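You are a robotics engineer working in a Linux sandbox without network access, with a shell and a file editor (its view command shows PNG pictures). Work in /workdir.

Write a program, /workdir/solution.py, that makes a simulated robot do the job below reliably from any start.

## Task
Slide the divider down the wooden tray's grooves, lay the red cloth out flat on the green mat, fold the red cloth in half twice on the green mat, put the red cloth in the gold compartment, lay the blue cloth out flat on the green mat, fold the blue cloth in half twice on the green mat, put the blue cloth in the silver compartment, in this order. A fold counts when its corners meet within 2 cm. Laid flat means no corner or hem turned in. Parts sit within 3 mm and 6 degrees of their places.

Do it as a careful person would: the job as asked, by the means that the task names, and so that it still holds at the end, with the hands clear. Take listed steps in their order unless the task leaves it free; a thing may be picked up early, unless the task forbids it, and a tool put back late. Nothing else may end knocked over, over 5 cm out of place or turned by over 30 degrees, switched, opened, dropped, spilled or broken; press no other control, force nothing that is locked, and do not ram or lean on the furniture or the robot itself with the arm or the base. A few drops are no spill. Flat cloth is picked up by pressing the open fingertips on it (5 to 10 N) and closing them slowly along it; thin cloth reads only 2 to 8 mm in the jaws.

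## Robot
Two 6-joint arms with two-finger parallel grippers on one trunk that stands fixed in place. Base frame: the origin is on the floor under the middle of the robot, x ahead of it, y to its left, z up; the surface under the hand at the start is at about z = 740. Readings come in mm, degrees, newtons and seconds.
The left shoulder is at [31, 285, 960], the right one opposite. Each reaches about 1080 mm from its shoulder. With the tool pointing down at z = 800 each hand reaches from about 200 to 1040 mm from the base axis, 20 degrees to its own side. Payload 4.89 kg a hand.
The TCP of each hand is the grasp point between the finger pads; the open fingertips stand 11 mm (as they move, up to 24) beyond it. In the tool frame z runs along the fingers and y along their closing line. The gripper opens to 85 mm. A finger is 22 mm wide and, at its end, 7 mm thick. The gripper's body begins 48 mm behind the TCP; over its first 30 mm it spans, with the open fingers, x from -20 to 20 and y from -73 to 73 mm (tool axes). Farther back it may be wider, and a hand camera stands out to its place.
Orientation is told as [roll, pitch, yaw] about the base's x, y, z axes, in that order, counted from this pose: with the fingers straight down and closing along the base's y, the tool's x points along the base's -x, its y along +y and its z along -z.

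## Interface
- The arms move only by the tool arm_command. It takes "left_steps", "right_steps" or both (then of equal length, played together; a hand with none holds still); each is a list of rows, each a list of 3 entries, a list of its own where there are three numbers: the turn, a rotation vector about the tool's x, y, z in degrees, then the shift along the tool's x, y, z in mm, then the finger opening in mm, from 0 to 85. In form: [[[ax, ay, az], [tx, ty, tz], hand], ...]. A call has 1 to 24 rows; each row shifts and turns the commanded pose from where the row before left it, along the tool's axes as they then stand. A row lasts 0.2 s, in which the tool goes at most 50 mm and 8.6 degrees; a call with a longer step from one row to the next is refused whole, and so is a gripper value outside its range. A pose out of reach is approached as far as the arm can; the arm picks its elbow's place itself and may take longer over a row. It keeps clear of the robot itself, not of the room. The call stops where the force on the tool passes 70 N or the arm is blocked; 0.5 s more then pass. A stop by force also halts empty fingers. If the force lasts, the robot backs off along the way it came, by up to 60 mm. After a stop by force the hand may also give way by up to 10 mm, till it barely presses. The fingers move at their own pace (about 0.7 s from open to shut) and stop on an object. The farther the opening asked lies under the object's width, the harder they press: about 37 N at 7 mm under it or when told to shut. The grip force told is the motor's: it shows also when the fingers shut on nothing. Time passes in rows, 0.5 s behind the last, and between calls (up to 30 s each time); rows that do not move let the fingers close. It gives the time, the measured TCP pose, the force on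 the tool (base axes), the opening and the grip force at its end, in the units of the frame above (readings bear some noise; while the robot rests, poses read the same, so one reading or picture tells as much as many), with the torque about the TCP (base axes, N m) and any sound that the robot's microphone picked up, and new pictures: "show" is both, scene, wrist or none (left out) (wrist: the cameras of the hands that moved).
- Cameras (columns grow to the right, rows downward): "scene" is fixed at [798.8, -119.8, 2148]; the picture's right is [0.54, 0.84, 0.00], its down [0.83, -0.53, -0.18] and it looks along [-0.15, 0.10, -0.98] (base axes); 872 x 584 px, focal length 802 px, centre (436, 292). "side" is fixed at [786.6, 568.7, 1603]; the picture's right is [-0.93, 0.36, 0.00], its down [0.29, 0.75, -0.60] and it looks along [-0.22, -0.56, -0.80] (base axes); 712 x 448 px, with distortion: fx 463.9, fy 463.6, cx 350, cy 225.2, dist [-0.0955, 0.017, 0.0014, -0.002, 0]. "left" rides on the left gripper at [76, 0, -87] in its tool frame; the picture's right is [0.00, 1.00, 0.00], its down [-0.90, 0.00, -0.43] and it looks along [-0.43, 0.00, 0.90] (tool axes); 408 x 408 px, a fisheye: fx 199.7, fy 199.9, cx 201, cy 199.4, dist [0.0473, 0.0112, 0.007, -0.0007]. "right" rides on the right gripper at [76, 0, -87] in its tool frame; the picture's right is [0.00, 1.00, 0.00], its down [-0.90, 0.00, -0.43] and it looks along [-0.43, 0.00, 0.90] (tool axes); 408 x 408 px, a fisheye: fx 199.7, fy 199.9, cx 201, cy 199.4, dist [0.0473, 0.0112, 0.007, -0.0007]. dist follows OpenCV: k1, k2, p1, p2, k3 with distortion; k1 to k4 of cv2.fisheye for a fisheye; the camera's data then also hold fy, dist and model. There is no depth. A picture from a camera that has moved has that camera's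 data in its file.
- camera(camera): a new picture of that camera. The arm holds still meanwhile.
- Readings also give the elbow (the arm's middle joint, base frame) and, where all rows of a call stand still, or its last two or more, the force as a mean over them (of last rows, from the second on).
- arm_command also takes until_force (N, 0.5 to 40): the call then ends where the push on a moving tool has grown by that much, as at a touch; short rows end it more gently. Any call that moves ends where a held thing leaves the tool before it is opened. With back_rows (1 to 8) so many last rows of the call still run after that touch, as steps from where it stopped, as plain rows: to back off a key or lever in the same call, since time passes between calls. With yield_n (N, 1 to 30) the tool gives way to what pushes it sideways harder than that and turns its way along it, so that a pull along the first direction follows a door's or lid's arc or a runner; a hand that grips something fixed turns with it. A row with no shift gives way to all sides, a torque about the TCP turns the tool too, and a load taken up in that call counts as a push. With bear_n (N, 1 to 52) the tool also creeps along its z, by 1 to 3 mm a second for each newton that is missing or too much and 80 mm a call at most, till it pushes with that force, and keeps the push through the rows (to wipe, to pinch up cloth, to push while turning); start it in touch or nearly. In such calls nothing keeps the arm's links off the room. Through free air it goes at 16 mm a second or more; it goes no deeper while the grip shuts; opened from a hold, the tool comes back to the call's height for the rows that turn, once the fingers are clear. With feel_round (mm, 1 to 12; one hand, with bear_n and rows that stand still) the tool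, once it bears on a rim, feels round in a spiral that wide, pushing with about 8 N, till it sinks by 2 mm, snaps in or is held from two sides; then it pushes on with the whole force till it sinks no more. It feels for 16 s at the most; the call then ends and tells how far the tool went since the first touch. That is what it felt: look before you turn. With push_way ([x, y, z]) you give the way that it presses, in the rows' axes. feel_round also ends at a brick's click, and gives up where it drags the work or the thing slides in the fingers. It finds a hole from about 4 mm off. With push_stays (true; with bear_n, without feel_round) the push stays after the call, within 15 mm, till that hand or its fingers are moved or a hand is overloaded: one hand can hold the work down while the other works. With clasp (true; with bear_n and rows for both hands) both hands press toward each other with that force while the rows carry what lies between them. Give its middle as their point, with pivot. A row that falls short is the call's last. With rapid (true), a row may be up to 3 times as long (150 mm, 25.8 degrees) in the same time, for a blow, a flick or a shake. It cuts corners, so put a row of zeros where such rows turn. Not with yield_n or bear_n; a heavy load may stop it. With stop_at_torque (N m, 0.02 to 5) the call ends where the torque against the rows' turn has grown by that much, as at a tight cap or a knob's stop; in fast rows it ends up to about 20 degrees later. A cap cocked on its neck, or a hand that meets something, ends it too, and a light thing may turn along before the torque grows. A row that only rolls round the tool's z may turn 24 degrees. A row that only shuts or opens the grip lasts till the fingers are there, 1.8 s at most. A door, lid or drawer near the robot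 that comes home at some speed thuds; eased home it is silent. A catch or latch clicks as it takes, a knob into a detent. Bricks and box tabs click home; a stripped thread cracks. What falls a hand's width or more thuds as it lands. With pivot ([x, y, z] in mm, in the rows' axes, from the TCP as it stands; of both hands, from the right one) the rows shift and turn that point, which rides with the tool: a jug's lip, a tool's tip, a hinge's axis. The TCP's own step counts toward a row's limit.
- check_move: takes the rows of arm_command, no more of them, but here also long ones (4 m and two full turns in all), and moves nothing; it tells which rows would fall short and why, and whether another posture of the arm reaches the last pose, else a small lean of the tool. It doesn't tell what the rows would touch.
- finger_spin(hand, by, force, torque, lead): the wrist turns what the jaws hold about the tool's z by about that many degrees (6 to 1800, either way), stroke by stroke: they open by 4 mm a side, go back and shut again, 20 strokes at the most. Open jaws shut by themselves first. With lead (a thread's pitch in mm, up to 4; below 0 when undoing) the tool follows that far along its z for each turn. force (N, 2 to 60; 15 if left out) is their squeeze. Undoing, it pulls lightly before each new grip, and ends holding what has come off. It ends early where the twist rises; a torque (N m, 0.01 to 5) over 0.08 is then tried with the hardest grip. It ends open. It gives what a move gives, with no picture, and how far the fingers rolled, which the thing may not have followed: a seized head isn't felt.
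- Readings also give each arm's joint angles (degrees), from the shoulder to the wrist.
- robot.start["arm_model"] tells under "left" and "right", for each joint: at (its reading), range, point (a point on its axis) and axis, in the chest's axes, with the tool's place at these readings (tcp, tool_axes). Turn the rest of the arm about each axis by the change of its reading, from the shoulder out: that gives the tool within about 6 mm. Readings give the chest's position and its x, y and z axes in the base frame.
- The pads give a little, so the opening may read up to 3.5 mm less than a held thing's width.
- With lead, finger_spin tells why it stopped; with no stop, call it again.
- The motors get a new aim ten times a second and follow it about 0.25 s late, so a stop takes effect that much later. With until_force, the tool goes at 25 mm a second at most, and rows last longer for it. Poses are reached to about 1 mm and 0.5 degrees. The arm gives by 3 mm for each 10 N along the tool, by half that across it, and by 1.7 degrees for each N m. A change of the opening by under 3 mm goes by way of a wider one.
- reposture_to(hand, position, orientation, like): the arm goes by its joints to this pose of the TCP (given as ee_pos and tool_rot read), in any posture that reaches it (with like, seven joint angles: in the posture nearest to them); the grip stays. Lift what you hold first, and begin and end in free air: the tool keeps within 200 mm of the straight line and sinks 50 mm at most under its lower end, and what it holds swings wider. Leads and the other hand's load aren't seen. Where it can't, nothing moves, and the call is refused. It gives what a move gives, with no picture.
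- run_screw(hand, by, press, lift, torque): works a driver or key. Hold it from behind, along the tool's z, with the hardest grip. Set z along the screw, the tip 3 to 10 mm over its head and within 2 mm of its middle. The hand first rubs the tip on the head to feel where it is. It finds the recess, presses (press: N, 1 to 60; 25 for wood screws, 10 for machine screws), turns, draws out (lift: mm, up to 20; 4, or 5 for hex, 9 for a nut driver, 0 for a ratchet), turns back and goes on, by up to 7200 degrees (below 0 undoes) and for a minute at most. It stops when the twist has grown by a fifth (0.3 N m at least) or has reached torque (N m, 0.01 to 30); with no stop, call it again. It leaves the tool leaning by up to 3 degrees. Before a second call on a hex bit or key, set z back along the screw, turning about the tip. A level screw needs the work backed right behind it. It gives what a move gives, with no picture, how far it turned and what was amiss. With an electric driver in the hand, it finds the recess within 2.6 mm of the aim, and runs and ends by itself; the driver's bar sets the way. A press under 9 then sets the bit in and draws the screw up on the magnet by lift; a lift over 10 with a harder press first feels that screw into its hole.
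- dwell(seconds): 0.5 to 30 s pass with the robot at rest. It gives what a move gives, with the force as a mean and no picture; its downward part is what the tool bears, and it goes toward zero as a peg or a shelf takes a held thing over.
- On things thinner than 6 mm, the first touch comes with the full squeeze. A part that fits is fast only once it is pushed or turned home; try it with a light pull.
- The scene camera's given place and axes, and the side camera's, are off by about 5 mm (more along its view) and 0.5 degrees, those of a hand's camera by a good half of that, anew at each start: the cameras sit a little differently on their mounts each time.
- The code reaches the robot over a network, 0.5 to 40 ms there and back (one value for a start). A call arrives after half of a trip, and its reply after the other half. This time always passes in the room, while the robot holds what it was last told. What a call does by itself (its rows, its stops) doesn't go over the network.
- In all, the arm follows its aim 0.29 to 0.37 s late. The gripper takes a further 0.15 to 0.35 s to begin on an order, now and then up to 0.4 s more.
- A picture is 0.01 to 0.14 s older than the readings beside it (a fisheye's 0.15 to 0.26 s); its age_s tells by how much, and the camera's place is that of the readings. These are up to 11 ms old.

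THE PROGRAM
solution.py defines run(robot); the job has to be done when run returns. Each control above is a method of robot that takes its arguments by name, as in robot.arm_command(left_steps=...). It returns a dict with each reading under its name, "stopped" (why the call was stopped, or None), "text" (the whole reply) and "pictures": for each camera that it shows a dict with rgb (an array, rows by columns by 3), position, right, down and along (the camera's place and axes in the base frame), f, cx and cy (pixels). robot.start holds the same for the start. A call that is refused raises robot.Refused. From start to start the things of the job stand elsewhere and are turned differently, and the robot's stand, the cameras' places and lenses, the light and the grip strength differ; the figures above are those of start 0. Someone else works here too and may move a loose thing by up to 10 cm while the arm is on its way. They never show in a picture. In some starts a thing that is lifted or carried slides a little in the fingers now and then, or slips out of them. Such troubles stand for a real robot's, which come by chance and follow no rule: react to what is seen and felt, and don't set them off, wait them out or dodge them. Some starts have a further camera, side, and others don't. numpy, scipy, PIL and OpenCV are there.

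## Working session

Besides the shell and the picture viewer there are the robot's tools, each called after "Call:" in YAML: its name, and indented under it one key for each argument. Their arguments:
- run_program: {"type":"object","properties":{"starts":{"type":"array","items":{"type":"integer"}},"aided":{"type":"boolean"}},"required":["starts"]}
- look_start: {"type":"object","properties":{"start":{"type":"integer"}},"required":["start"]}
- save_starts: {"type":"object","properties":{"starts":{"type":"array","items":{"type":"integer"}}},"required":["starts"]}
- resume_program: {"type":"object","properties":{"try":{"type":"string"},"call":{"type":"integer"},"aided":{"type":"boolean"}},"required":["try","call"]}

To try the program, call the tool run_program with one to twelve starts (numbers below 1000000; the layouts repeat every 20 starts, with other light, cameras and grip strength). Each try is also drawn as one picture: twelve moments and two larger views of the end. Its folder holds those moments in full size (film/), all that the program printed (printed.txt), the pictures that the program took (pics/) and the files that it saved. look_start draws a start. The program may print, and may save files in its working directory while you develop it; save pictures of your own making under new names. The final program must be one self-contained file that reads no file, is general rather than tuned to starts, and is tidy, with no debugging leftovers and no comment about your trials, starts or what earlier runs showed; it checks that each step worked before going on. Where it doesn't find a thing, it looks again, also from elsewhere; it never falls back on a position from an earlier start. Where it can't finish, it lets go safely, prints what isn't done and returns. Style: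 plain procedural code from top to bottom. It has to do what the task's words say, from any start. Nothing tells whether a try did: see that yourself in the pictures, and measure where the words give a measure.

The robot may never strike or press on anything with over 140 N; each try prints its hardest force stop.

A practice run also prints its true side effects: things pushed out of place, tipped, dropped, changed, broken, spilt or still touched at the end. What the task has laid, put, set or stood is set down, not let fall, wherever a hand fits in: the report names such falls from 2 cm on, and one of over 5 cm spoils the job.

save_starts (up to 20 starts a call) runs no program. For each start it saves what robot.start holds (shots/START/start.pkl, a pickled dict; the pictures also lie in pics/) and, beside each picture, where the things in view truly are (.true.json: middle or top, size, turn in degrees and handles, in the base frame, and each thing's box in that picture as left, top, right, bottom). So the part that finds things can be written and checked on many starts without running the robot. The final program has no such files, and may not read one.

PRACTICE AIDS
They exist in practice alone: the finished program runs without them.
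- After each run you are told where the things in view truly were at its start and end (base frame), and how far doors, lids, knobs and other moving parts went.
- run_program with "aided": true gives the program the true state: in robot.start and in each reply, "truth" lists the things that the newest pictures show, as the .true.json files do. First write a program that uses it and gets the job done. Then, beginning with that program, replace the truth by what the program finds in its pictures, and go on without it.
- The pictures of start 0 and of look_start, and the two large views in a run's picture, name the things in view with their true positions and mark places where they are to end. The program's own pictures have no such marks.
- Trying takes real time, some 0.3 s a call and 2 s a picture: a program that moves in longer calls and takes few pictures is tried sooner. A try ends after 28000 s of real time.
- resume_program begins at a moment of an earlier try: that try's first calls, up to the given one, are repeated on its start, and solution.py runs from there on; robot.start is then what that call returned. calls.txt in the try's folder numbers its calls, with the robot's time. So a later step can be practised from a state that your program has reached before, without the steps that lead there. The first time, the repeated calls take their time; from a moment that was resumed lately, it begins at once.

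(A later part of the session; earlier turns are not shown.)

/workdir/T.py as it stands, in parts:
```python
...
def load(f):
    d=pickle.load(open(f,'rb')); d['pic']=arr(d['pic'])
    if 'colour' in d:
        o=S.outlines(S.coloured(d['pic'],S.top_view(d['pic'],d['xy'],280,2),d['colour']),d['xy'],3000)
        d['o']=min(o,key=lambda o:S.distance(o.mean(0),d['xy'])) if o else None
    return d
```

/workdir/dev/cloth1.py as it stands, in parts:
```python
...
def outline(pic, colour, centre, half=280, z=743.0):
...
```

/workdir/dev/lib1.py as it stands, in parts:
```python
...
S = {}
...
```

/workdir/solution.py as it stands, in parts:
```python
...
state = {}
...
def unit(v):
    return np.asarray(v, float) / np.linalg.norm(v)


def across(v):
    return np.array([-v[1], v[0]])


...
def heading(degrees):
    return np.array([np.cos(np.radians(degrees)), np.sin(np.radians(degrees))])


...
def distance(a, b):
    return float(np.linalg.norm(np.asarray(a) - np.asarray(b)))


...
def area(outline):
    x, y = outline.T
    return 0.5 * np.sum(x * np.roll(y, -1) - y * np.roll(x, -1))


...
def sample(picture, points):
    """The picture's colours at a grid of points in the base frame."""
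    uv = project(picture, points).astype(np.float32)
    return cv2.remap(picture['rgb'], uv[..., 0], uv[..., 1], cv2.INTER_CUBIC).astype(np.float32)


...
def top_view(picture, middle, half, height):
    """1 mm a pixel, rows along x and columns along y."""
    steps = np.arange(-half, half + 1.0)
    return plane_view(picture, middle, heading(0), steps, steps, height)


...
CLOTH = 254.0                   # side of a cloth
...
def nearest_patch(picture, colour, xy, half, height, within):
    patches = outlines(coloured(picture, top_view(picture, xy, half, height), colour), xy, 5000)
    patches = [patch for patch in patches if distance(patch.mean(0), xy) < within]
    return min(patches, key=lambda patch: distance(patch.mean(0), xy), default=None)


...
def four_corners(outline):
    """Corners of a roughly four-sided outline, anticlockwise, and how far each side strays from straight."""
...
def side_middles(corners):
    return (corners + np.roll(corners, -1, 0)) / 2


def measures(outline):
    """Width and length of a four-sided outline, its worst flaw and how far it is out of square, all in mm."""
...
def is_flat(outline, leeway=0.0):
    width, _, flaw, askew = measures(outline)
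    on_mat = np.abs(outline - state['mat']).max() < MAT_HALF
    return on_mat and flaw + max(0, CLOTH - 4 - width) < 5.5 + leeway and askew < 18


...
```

View /workdir/pics/a.png

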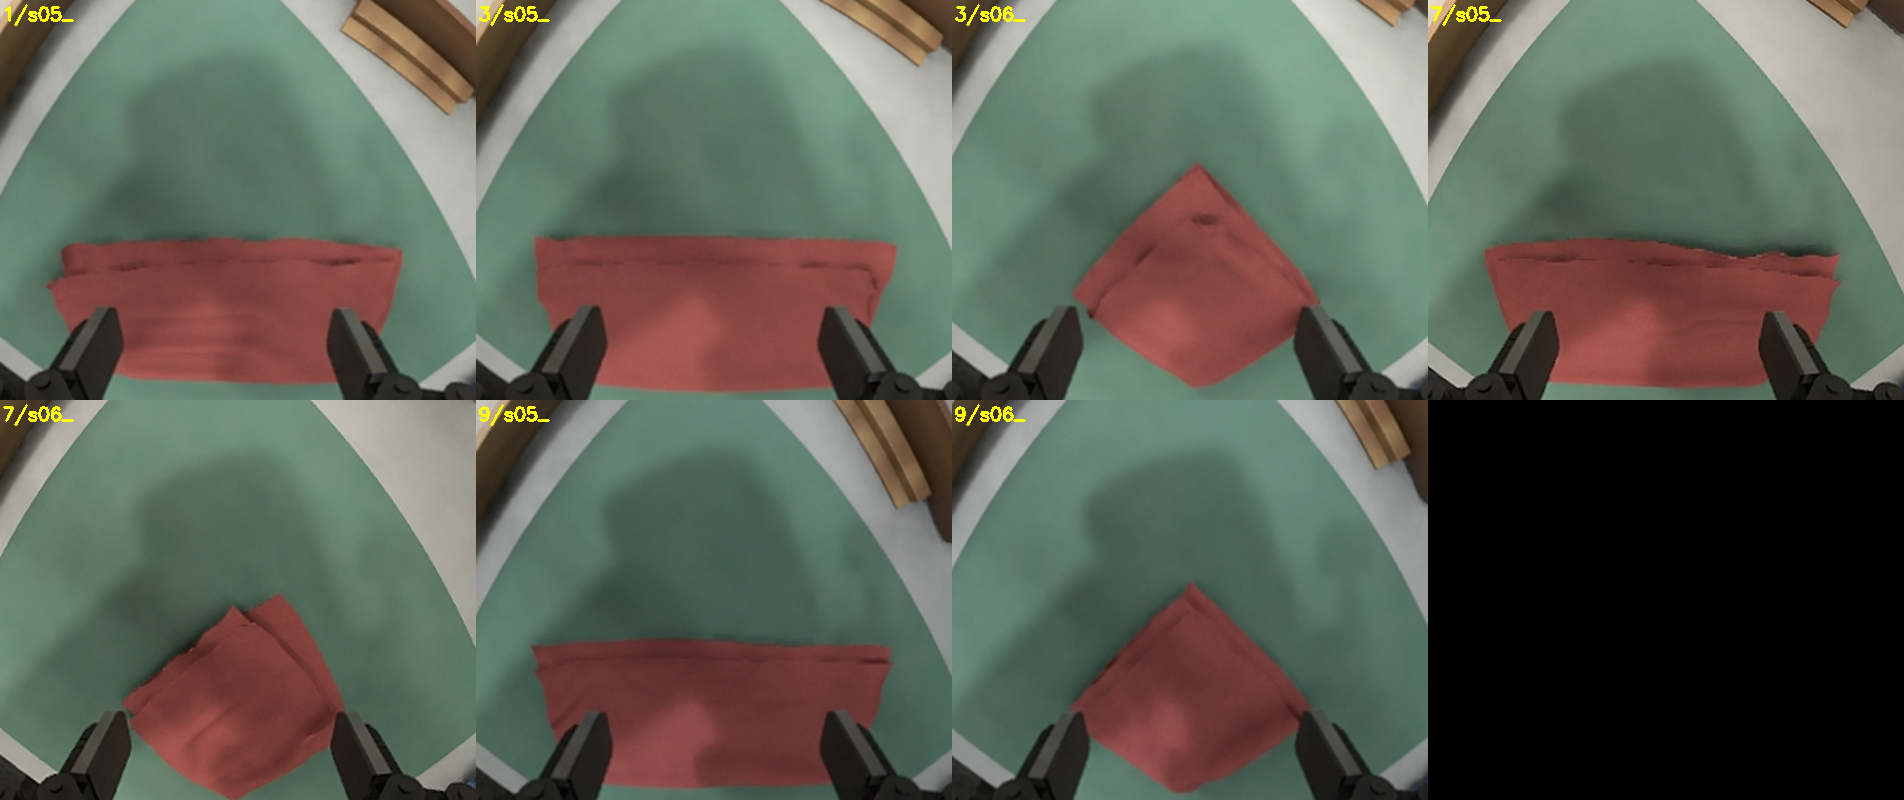

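```bash
cd /workdir; cat T.py; cat build.sh; cat mock.py | head -60; cat > dev/flaw.py <<'E'
import sys,glob,pickle; sys.path.insert(0,'.')
import solution as S
from solution import *
S.log=lambda *a:None
state.update(z=741,mat=np.array([614,15.]),reply={'clock':0})
def flaws(outline):
    corners, strays = four_corners(outline)
    k = np.argmin(strays + np.roll(strays, 1))
    u, v = (unit(corners[(k + step) % 4] - corners[k]) * (CLOTH - 3) for step in (1, -1))
    ideal = corners[k] + np.array([0 * u, u, u + v, v])
    found = []
    for a, b, before in zip(ideal, np.roll(ideal, -1, 0), np.roll(ideal, 1, 0)):
        places = [(a, unit(b + before - 2 * a), 0.7)] + [(a + (b - a) * share, across(unit(b - a)), 1) for share in (0.2, 0.5, 0.8)]
        for place, inward, weight in places:
            short = -cv2.pointPolygonTest(outline.astype(np.float32), tuple(place), True)
            found.append((weight * short, place + inward * short, inward))
    return found
ims=[]
for f in sorted(glob.glob('runs/01[23]_start*/v*.pkl')):
    d=pickle.load(open(f,'rb'))
    if not d['tag'].startswith('it'): continue
    o=nearest_patch(d['pic'],d['colour'],d['xy'],280,2,120)
    if o is None or area(o)<0.86*254**2: continue
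    fl=flaws(o); w=max(fl,key=lambda x:x[0])
    im=top_view(d['pic'],d['xy'],185,2)[:,:,::-1].astype(np.uint8).copy()
    p=lambda q:tuple(int(v) for v in (q-d['xy']+185)[::-1])
    cv2.line(im,p(w[1]),p(w[1]+w[2]*30),(0,255,255),2)
    im=cv2.resize(im,(210,210),interpolation=cv2.INTER_AREA)
    m=measures(o)
    cv2.putText(im,'%.1f %.0f%% %s'%(w[0],100*area(o)/252**2,'F' if is_flat(o) else ''),(50,110),0,0.55,(255,255,255),2)
    ims.append((w[0],im))
ims.sort(key=lambda x:x[0]); print(len(ims),[round(x[0],1) for x in ims])
ims=[x[1] for x in ims][::max(1,len(ims)//45)][:54]
while len(ims)%9: ims.append(ims[0]*0)
cv2.imwrite('pics/a.png',np.vstack([np.hstack(ims[i:i+9]) for i in range(0,len(ims),9)]))
E
python3 dev/flaw.py
```

```text
import pickle,glob,numpy as np,cv2
import solution as S
S.state.update(z=741.0,reply={'clock':0},missed=[],mat=np.array([614.,15.]),mount={},truth=[])
S.log=lambda *a: print(*[S.short(x) for x in a])
class R:
    def camera(s,camera): return dict(pictures={camera:s.p})
S.state['robot']=R()
def arr(p,e=None):
    S.state['robot'].p=p; q=S.snap('x')
    if e is not None: q['position']=q['position']+S.tool_frame(q)[1]@e
    return q
def load(f):
    d=pickle.load(open(f,'rb')); d['pic']=arr(d['pic'])
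    if 'colour' in d:
        o=S.outlines(S.coloured(d['pic'],S.top_view(d['pic'],d['xy'],280,2),d['colour']),d['xy'],3000)
        d['o']=min(o,key=lambda o:S.distance(o.mean(0),d['xy'])) if o else None
    return d
#!/bin/bash
cd /workdir/src && cat a_base.py dbg.py "$@" > ../solution.py && python3 -m py_compile ../solution.py && echo built
"""Kinematic stand-in: catches coding errors only. usage: mock.py start pkl..."""
import sys,os,pickle,json,glob,numpy as np,inspect,importlib.util,shutil
from scipy.spatial.transform import Rotation as Rot
F=np.diag([-1.,1,-1])
class Refused(Exception): pass
class Robot:
    Refused=Refused
    def __init__(s,k,files):
        s.start=pickle.load(open(f'/workdir/shots/{k}/start.pkl','rb')); s.files=files; s.t=0
        j=json.load(open(glob.glob(f'/workdir/shots/{k}/pics/*scene.true.json')[0]))
        s.start['truth']=j if isinstance(j,list) else j.get('things',j)
        s.p={h:np.array(s.start[h+'_ee_pos']) for h in('left','right')}; s.R={h:F.copy() for h in s.p}; s.g={h:85. for h in s.p}; s.last=s.start['pictures']['left']
    def reply(s):
        r=dict(clock=s.t,stopped=None,text='',pictures={})
        for h in s.p:
            r.update({h+'_ee_pos':s.p[h].tolist(),h+'_tool_rot':Rot.from_matrix(s.R[h]@F).as_euler('xyz',degrees=True).tolist(),h+'_opening':max(s.g[h],1.8),h+'_gripper_force':40.,h+'_wrist_force':[0,0,7],h+'_moment':[0,0,0]})
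        return r
    def arm_command(s,left_steps=None,right_steps=None,**kw):
        assert not(left_steps and right_steps) or len(left_steps)==len(right_steps)
        for h,rows in(('left',left_steps),('right',right_steps)):
            assert rows is None or 0<len(rows)<=24
            for w,t,g in rows or []:
                k=3 if kw.get('rapid') else 1
                assert np.linalg.norm(w)<=8.6*k and np.linalg.norm(t)<=50*k and 0<=g<=85,(w,t,g)
                json.dumps([w,t,g,kw])
                s.p[h]=s.p[h]+s.R[h]@t; s.R[h]=s.R[h]@Rot.from_rotvec(np.radians(w)).as_matrix(); s.g[h]=g
                if s.p[h][2]<755 and 'until_force' not in kw: print('LOW',h,s.p[h])
        s.t+=.2*len(left_steps or right_steps)+.5
        names=[f.function for f in inspect.stack()[:4]]
        r=s.reply()
        if 'feel_mat' in names and 'until_force' in kw: s.p['left'][2]=763.5; r=s.reply(); r['stopped']='force'
        if kw.get('until_force')==12: s.p['left'][2]+=6; r=s.reply(); r['stopped']='force'
        return r
    def check_move(s,**kw): return dict(text='all rows can be reached',stopped=None)
    def dwell(s,seconds): return s.reply()
    def camera(s,camera):
        names=[f.function for f in inspect.stack()[:6]]
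        if camera in('scene','side'): return dict(pictures={camera:s.start['pictures'][camera]},text='',stopped=None)
        if any(n.startswith('look_at_cloth') for n in names) and s.files: s.last=pickle.load(open(s.files.pop(0),'rb'))['pic']
        else:
            for n,f in (('search','s01_search_mat_in'),('locate_tray','s03_tray'),('pick_divider','s07_divider'),('insert_divider','s08_hover'),('divider_seated','s09_final')):
                if n in names: s.last=pickle.load(open(f'/workdir/runs/011_start0/{f}.pkl','rb'))['pic']; break
        return dict(pictures={camera:dict(s.last)},text='',stopped=None)
files=[os.path.abspath(f) for f in sys.argv[2:]]
shutil.rmtree('/tmp/mock',ignore_errors=True); os.makedirs('/tmp/mock'); os.chdir('/tmp/mock')
spec=importlib.util.spec_from_file_location('sol','/workdir/solution.py'); m=importlib.util.module_from_spec(spec); spec.loader.exec_module(m)
pk=m.pack; m.pack=lambda c,sd: pk(os.environ.get('COLOUR',c),sd)
m.run(Robot(int(sys.argv[1]),files))
if os.path.exists('log.txt'): print(''.join(l[:170].rstrip()+'\n' for l in open('log.txt') if ' move ' not in l))
143 [1.3, 1.9, 2.0, 2.2, 2.3, 2.8, 3.1, 3.2, 3.5, 3.5, 3.7, 3.9, 4.2, 4.7, 4.7, 4.8, 5.0, 5.1, 5.1, 5.1, 5.2, 5.2, 5.4, 5.6, 5.6, 5.7, 6.1, 6.1, 6.1, 6.5, 6.5, 6.5, 6.8, 6.9, 7.0, 7.1, 7.1, 7.1, 7.3, 7.5, 7.6, 8.1, 8.4, 8.6, 8.6, 8.7, 9.0, 9.1, 9.3, 10.1, 10.1, 11.0, 11.3, 11.3, 11.4, 11.8, 12.6, 12.8, 12.8, 13.1, 13.1, 13.4, 13.8, 14.0, 14.0, 14.4, 14.6, 14.6, 15.9, 16.2, 17.5, 17.7, 17.8, 18.1, 18.1, 18.3, 18.3, 18.4, 18.5, 18.7, 19.3, 19.4, 20.0, 20.3, 20.5, 20.6, 20.8, 20.8, 21.2, 21.3, 21.5, 21.6, 22.0, 22.3, 22.4, 22.7, 23.5, 23.5, 23.6, 24.0, 24.9, 25.7, 25.8, 26.2, 26.2, 26.4, 26.5, 26.6, 26.7, 26.7, 26.8, 27.0, 27.2, 27.3, 27.6, 28.1, 28.2, 28.4, 29.1, 29.3, 29.5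, 29.5, 29.7, 30.3, 30.7, 31.4, 31.5, 31.7, 31.7, 31.8, 31.9, 31.9, 32.0, 32.5, 32.7, 33.3, 33.5, 34.7, 36.4, 37.2, 37.3, 39.7, 40.1]
```

View /workdir/pics/a.png

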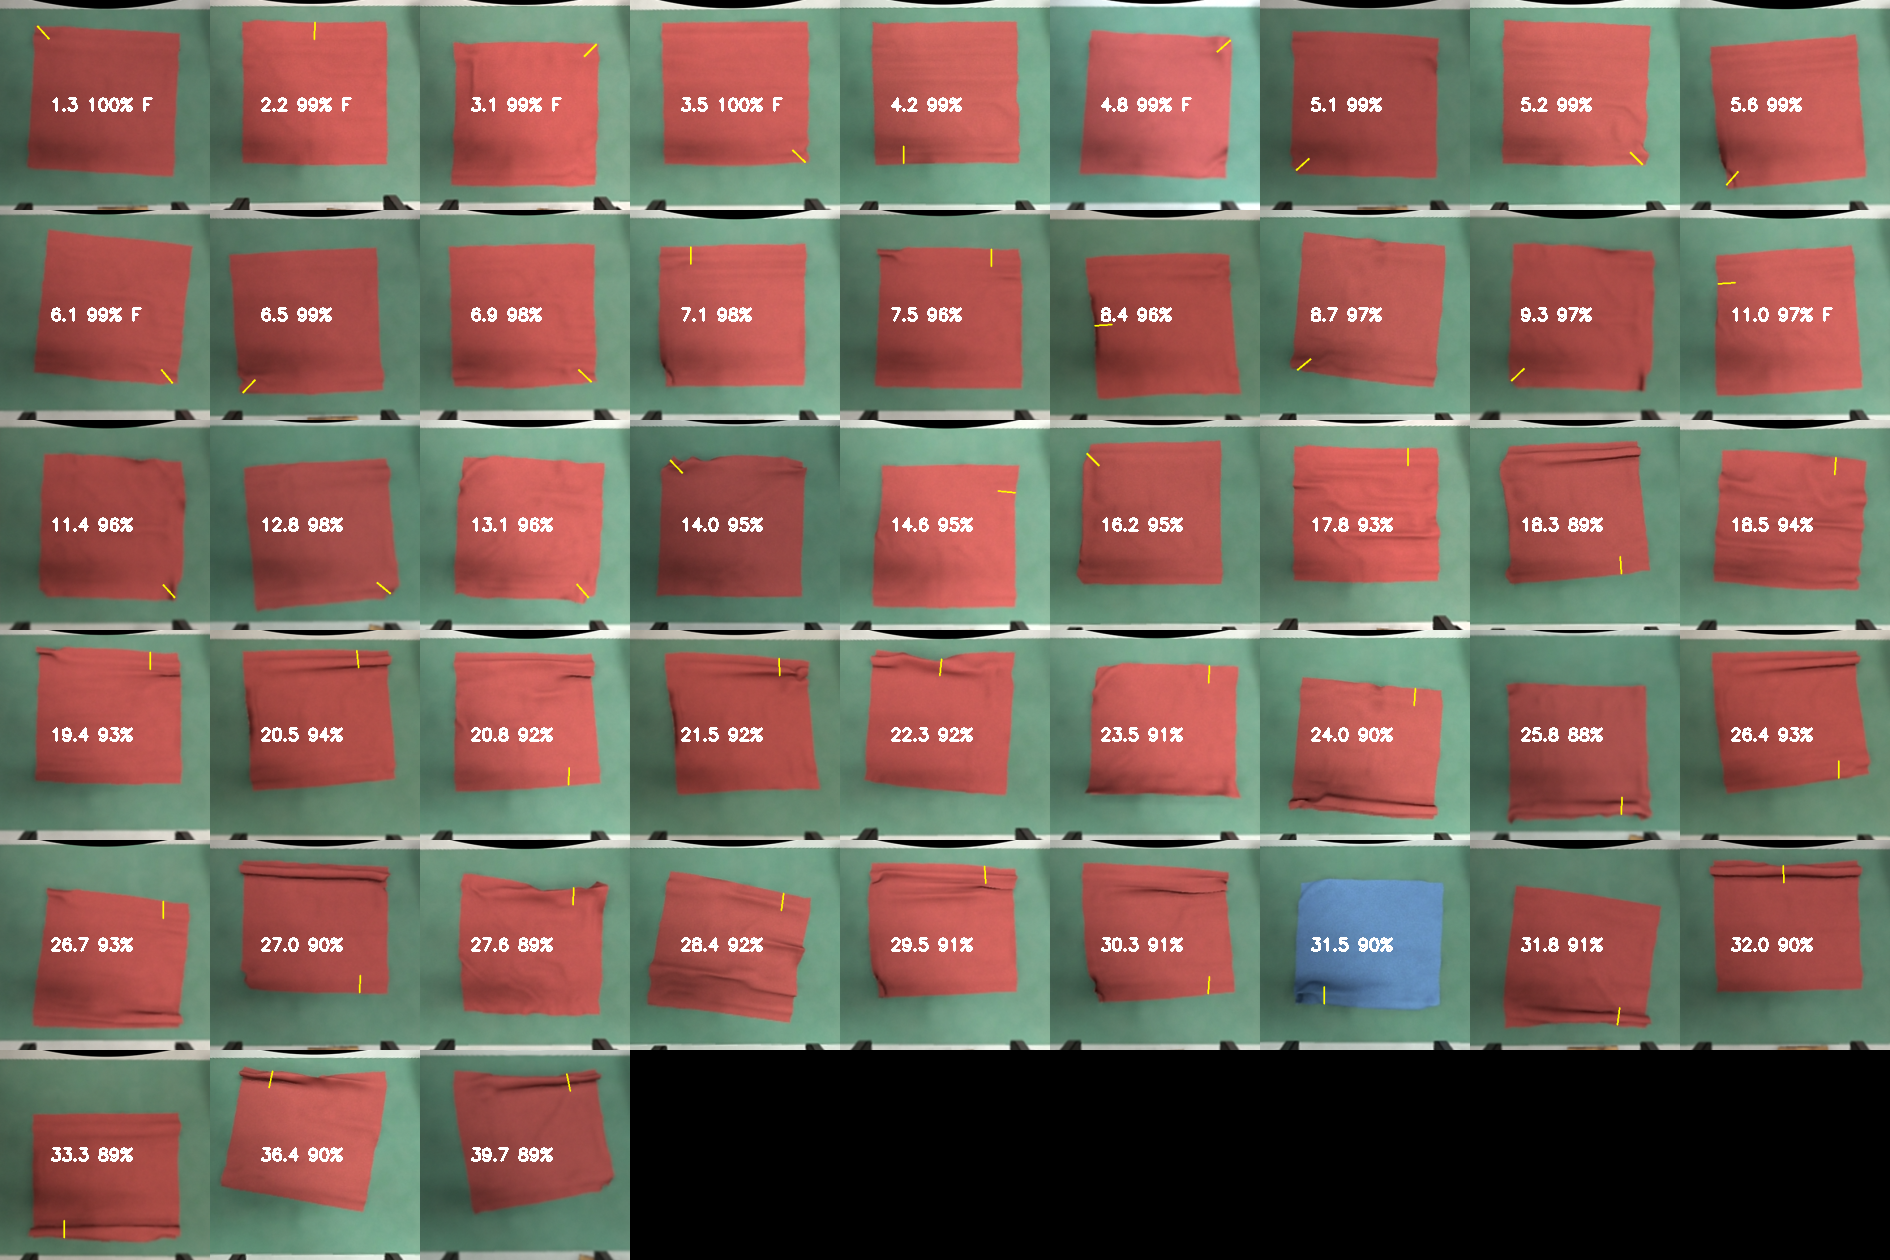

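```bash
cd /workdir; cat > dev/flaw.py <<'E'
import sys,glob,pickle; sys.path.insert(0,'.')
import solution as S
from solution import *
S.log=lambda *a:None
state.update(z=741,mat=np.array([614,15.]),reply={'clock':0})
def nearest(outline, xy):
    return outline[np.argmin(np.linalg.norm(outline - xy, axis=1))]
def roughness(xy):
    grey = top_view(state['picture'], xy, 13, 2).sum(2)
    return 100 * np.std(cv2.GaussianBlur(grey, (0, 0), 1.5) - cv2.GaussianBlur(grey, (0, 0), 6)) / grey.mean()
def flaws(outline):
    corners, strays = four_corners(outline)
    found = []
    for k, corner in enumerate(corners):
        found.append((distance(corner, nearest(outline, corner)) - 1, nearest(outline, corner), unit(corners[k - 2] - corner)))
        for share in (0.13, 0.5, 0.87):
            a, b = (nearest(outline, p + (q - p) * share) for p, q in ((corners[k - 1], corner), (corners[k - 2], corners[k - 3])))
            inward = unit(b - a)
            if roughness(a + inward * 18) + strays[k - 1] / 2 > roughness(b - inward * 18) + strays[k - 3] / 2:
                found.append((CLOTH - 3 - distance(a, b), a, inward))
    return found
ims=[]
for f in sorted(glob.glob('runs/01[23]_start*/v*.pkl')):
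    d=pickle.load(open(f,'rb'))
    if not d['tag'].startswith('it'): continue
    o=nearest_patch(d['pic'],d['colour'],d['xy'],280,2,120)
    if o is None or area(o)<0.86*254**2: continue
    state['picture']=d['pic']
    fl=flaws(o); w=max(fl,key=lambda x:x[0])
    im=top_view(d['pic'],d['xy'],185,2)[:,:,::-1].astype(np.uint8).copy()
    p=lambda q:tuple(int(v) for v in (q-d['xy']+185)[::-1])
    cv2.line(im,p(w[1]-w[2]*5),p(w[1]-w[2]*35),(0,255,255),3)
    im=cv2.resize(im,(210,210),interpolation=cv2.INTER_AREA)
    m=measures(o)
    cv2.putText(im,'%.1f %.0f%% %s'%(w[0],100*area(o)/252**2,'F' if is_flat(o) else ''),(50,110),0,0.55,(255,255,255),2)
    ims.append((w[0],im))
ims.sort(key=lambda x:x[0]); print(len(ims),[round(float(x[0]),1) for x in ims][:80])
ims=[x[1] for x in ims][8::2][:36]
while len(ims)%9: ims.append(ims[0]*0)
top=np.vstack([np.hstack(ims[i:i+9]) for i in range(0,len(ims),9)])
def overlaps(picture,a,b,inward):
    depths=np.arange(3,40,.5); along=np.linspace(0.06,0.94,110)
    xy=a+along[:,None,None]*(b-a)+depths[None,:,None]*inward
    grey=sample(picture,np.dstack([xy,np.full(xy.shape[:2],state['z']+3)])).sum(2)
    dark=gaussian_filter1d(grey,8,axis=1)/gaussian_filter1d(grey,1.5,axis=1)-1
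    out=[]
    for part in (dark[:40],dark[-40:]):
        best=max((np.mean(np.clip(part[np.arange(40),np.clip(np.round(np.linspace(k,k+d,40)).astype(int),0,len(depths)-1)],-.1,.1)),k,d) for k in range(len(depths)) for d in range(-12,13,3))
        out.append((round(float(best[0]),3),depths[best[1]],depths[best[1]]+best[2]/2))
    return out,grey
row=[]
for s,n in ((1,7),(3,7),(7,6),(9,10)):
    d=pickle.load(open(f'runs/013_start{s}/v{n:02d}.pkl','rb')); o=nearest_patch(d['pic'],'red',d['xy'],280,3,120)
    c,_=four_corners(o); k=np.argmax(side_middles(c)@heading(45)); a,b=c[k],c[(k+1)%4]
    pic=pickle.load(open(f'runs/013_start{s}/s05_edge.pkl','rb'))['pic']
    for P in (pic,d['pic']):
        r,g=overlaps(P,a,b,across(unit(b-a))); print(s,r)
        row.append(cv2.cvtColor(cv2.resize(np.clip((g.T/np.median(g)-.6)*400,0,255).astype(np.uint8),(236,150)),cv2.COLOR_GRAY2BGR))
row=np.hstack(row); row=np.pad(row,((0,0),(0,top.shape[1]-row.shape[1]),(0,0)))
cv2.imwrite('pics/a.png',np.vstack([top,row]))
E
python3 dev/flaw.py
```

```text
143 [1.2, 1.5, 2.0, 2.4, 2.6, 2.6, 2.7, 3.8, 3.9, 3.9, 3.9, 3.9, 4.0, 4.1, 4.2, 4.2, 4.4, 4.6, 4.6, 5.0, 5.0, 5.2, 5.4, 5.7, 5.8, 5.8, 5.9, 5.9, 6.3, 6.5, 6.5, 6.6, 7.1, 7.1, 7.6, 7.7, 7.7, 7.8, 8.0, 8.1, 8.2, 8.4, 8.4, 8.4, 8.7, 8.7, 8.9, 8.9, 9.3, 9.9, 9.9, 9.9, 10.1, 10.2, 10.2, 10.5, 10.8, 10.8, 11.1, 11.1, 11.9, 12.1, 12.1, 12.1, 12.7, 13.0, 14.2, 14.9, 15.4, 15.7, 17.3, 17.8, 17.9, 18.4, 18.9, 19.2, 19.5, 19.9, 20.9, 21.1]
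1 [(0.072, np.float64(10.0), np.float64(10.0)), (0.063, np.float64(14.0), np.float64(20.0))]
1 [(0.033, np.float64(8.5), np.float64(8.5)), (0.043, np.float64(13.0), np.float64(19.0))]
3 [(0.075, np.float64(18.0), np.float64(15.0)), (0.055, np.float64(14.0), np.float64(15.5))]
3 [(0.037, np.float64(16.0), np.float64(16.0)), (0.035, np.float64(15.0), np.float64(18.0))]
7 [(0.098, np.float64(3.5), np.float64(5.0)), (0.081, np.float64(11.0), np.float64(9.5))]
7 [(0.069, np.float64(3.5), np.float64(-1.0)), (0.047, np.float64(9.5), np.float64(9.5))]
9 [(0.059, np.float64(7.5), np.float64(7.5)), (0.073, np.float64(6.5), np.float64(11.0))]
9 [(0.016, np.float64(7.0), np.float64(7.0)), (0.026, np.float64(7.5), np.float64(10.5))]
```

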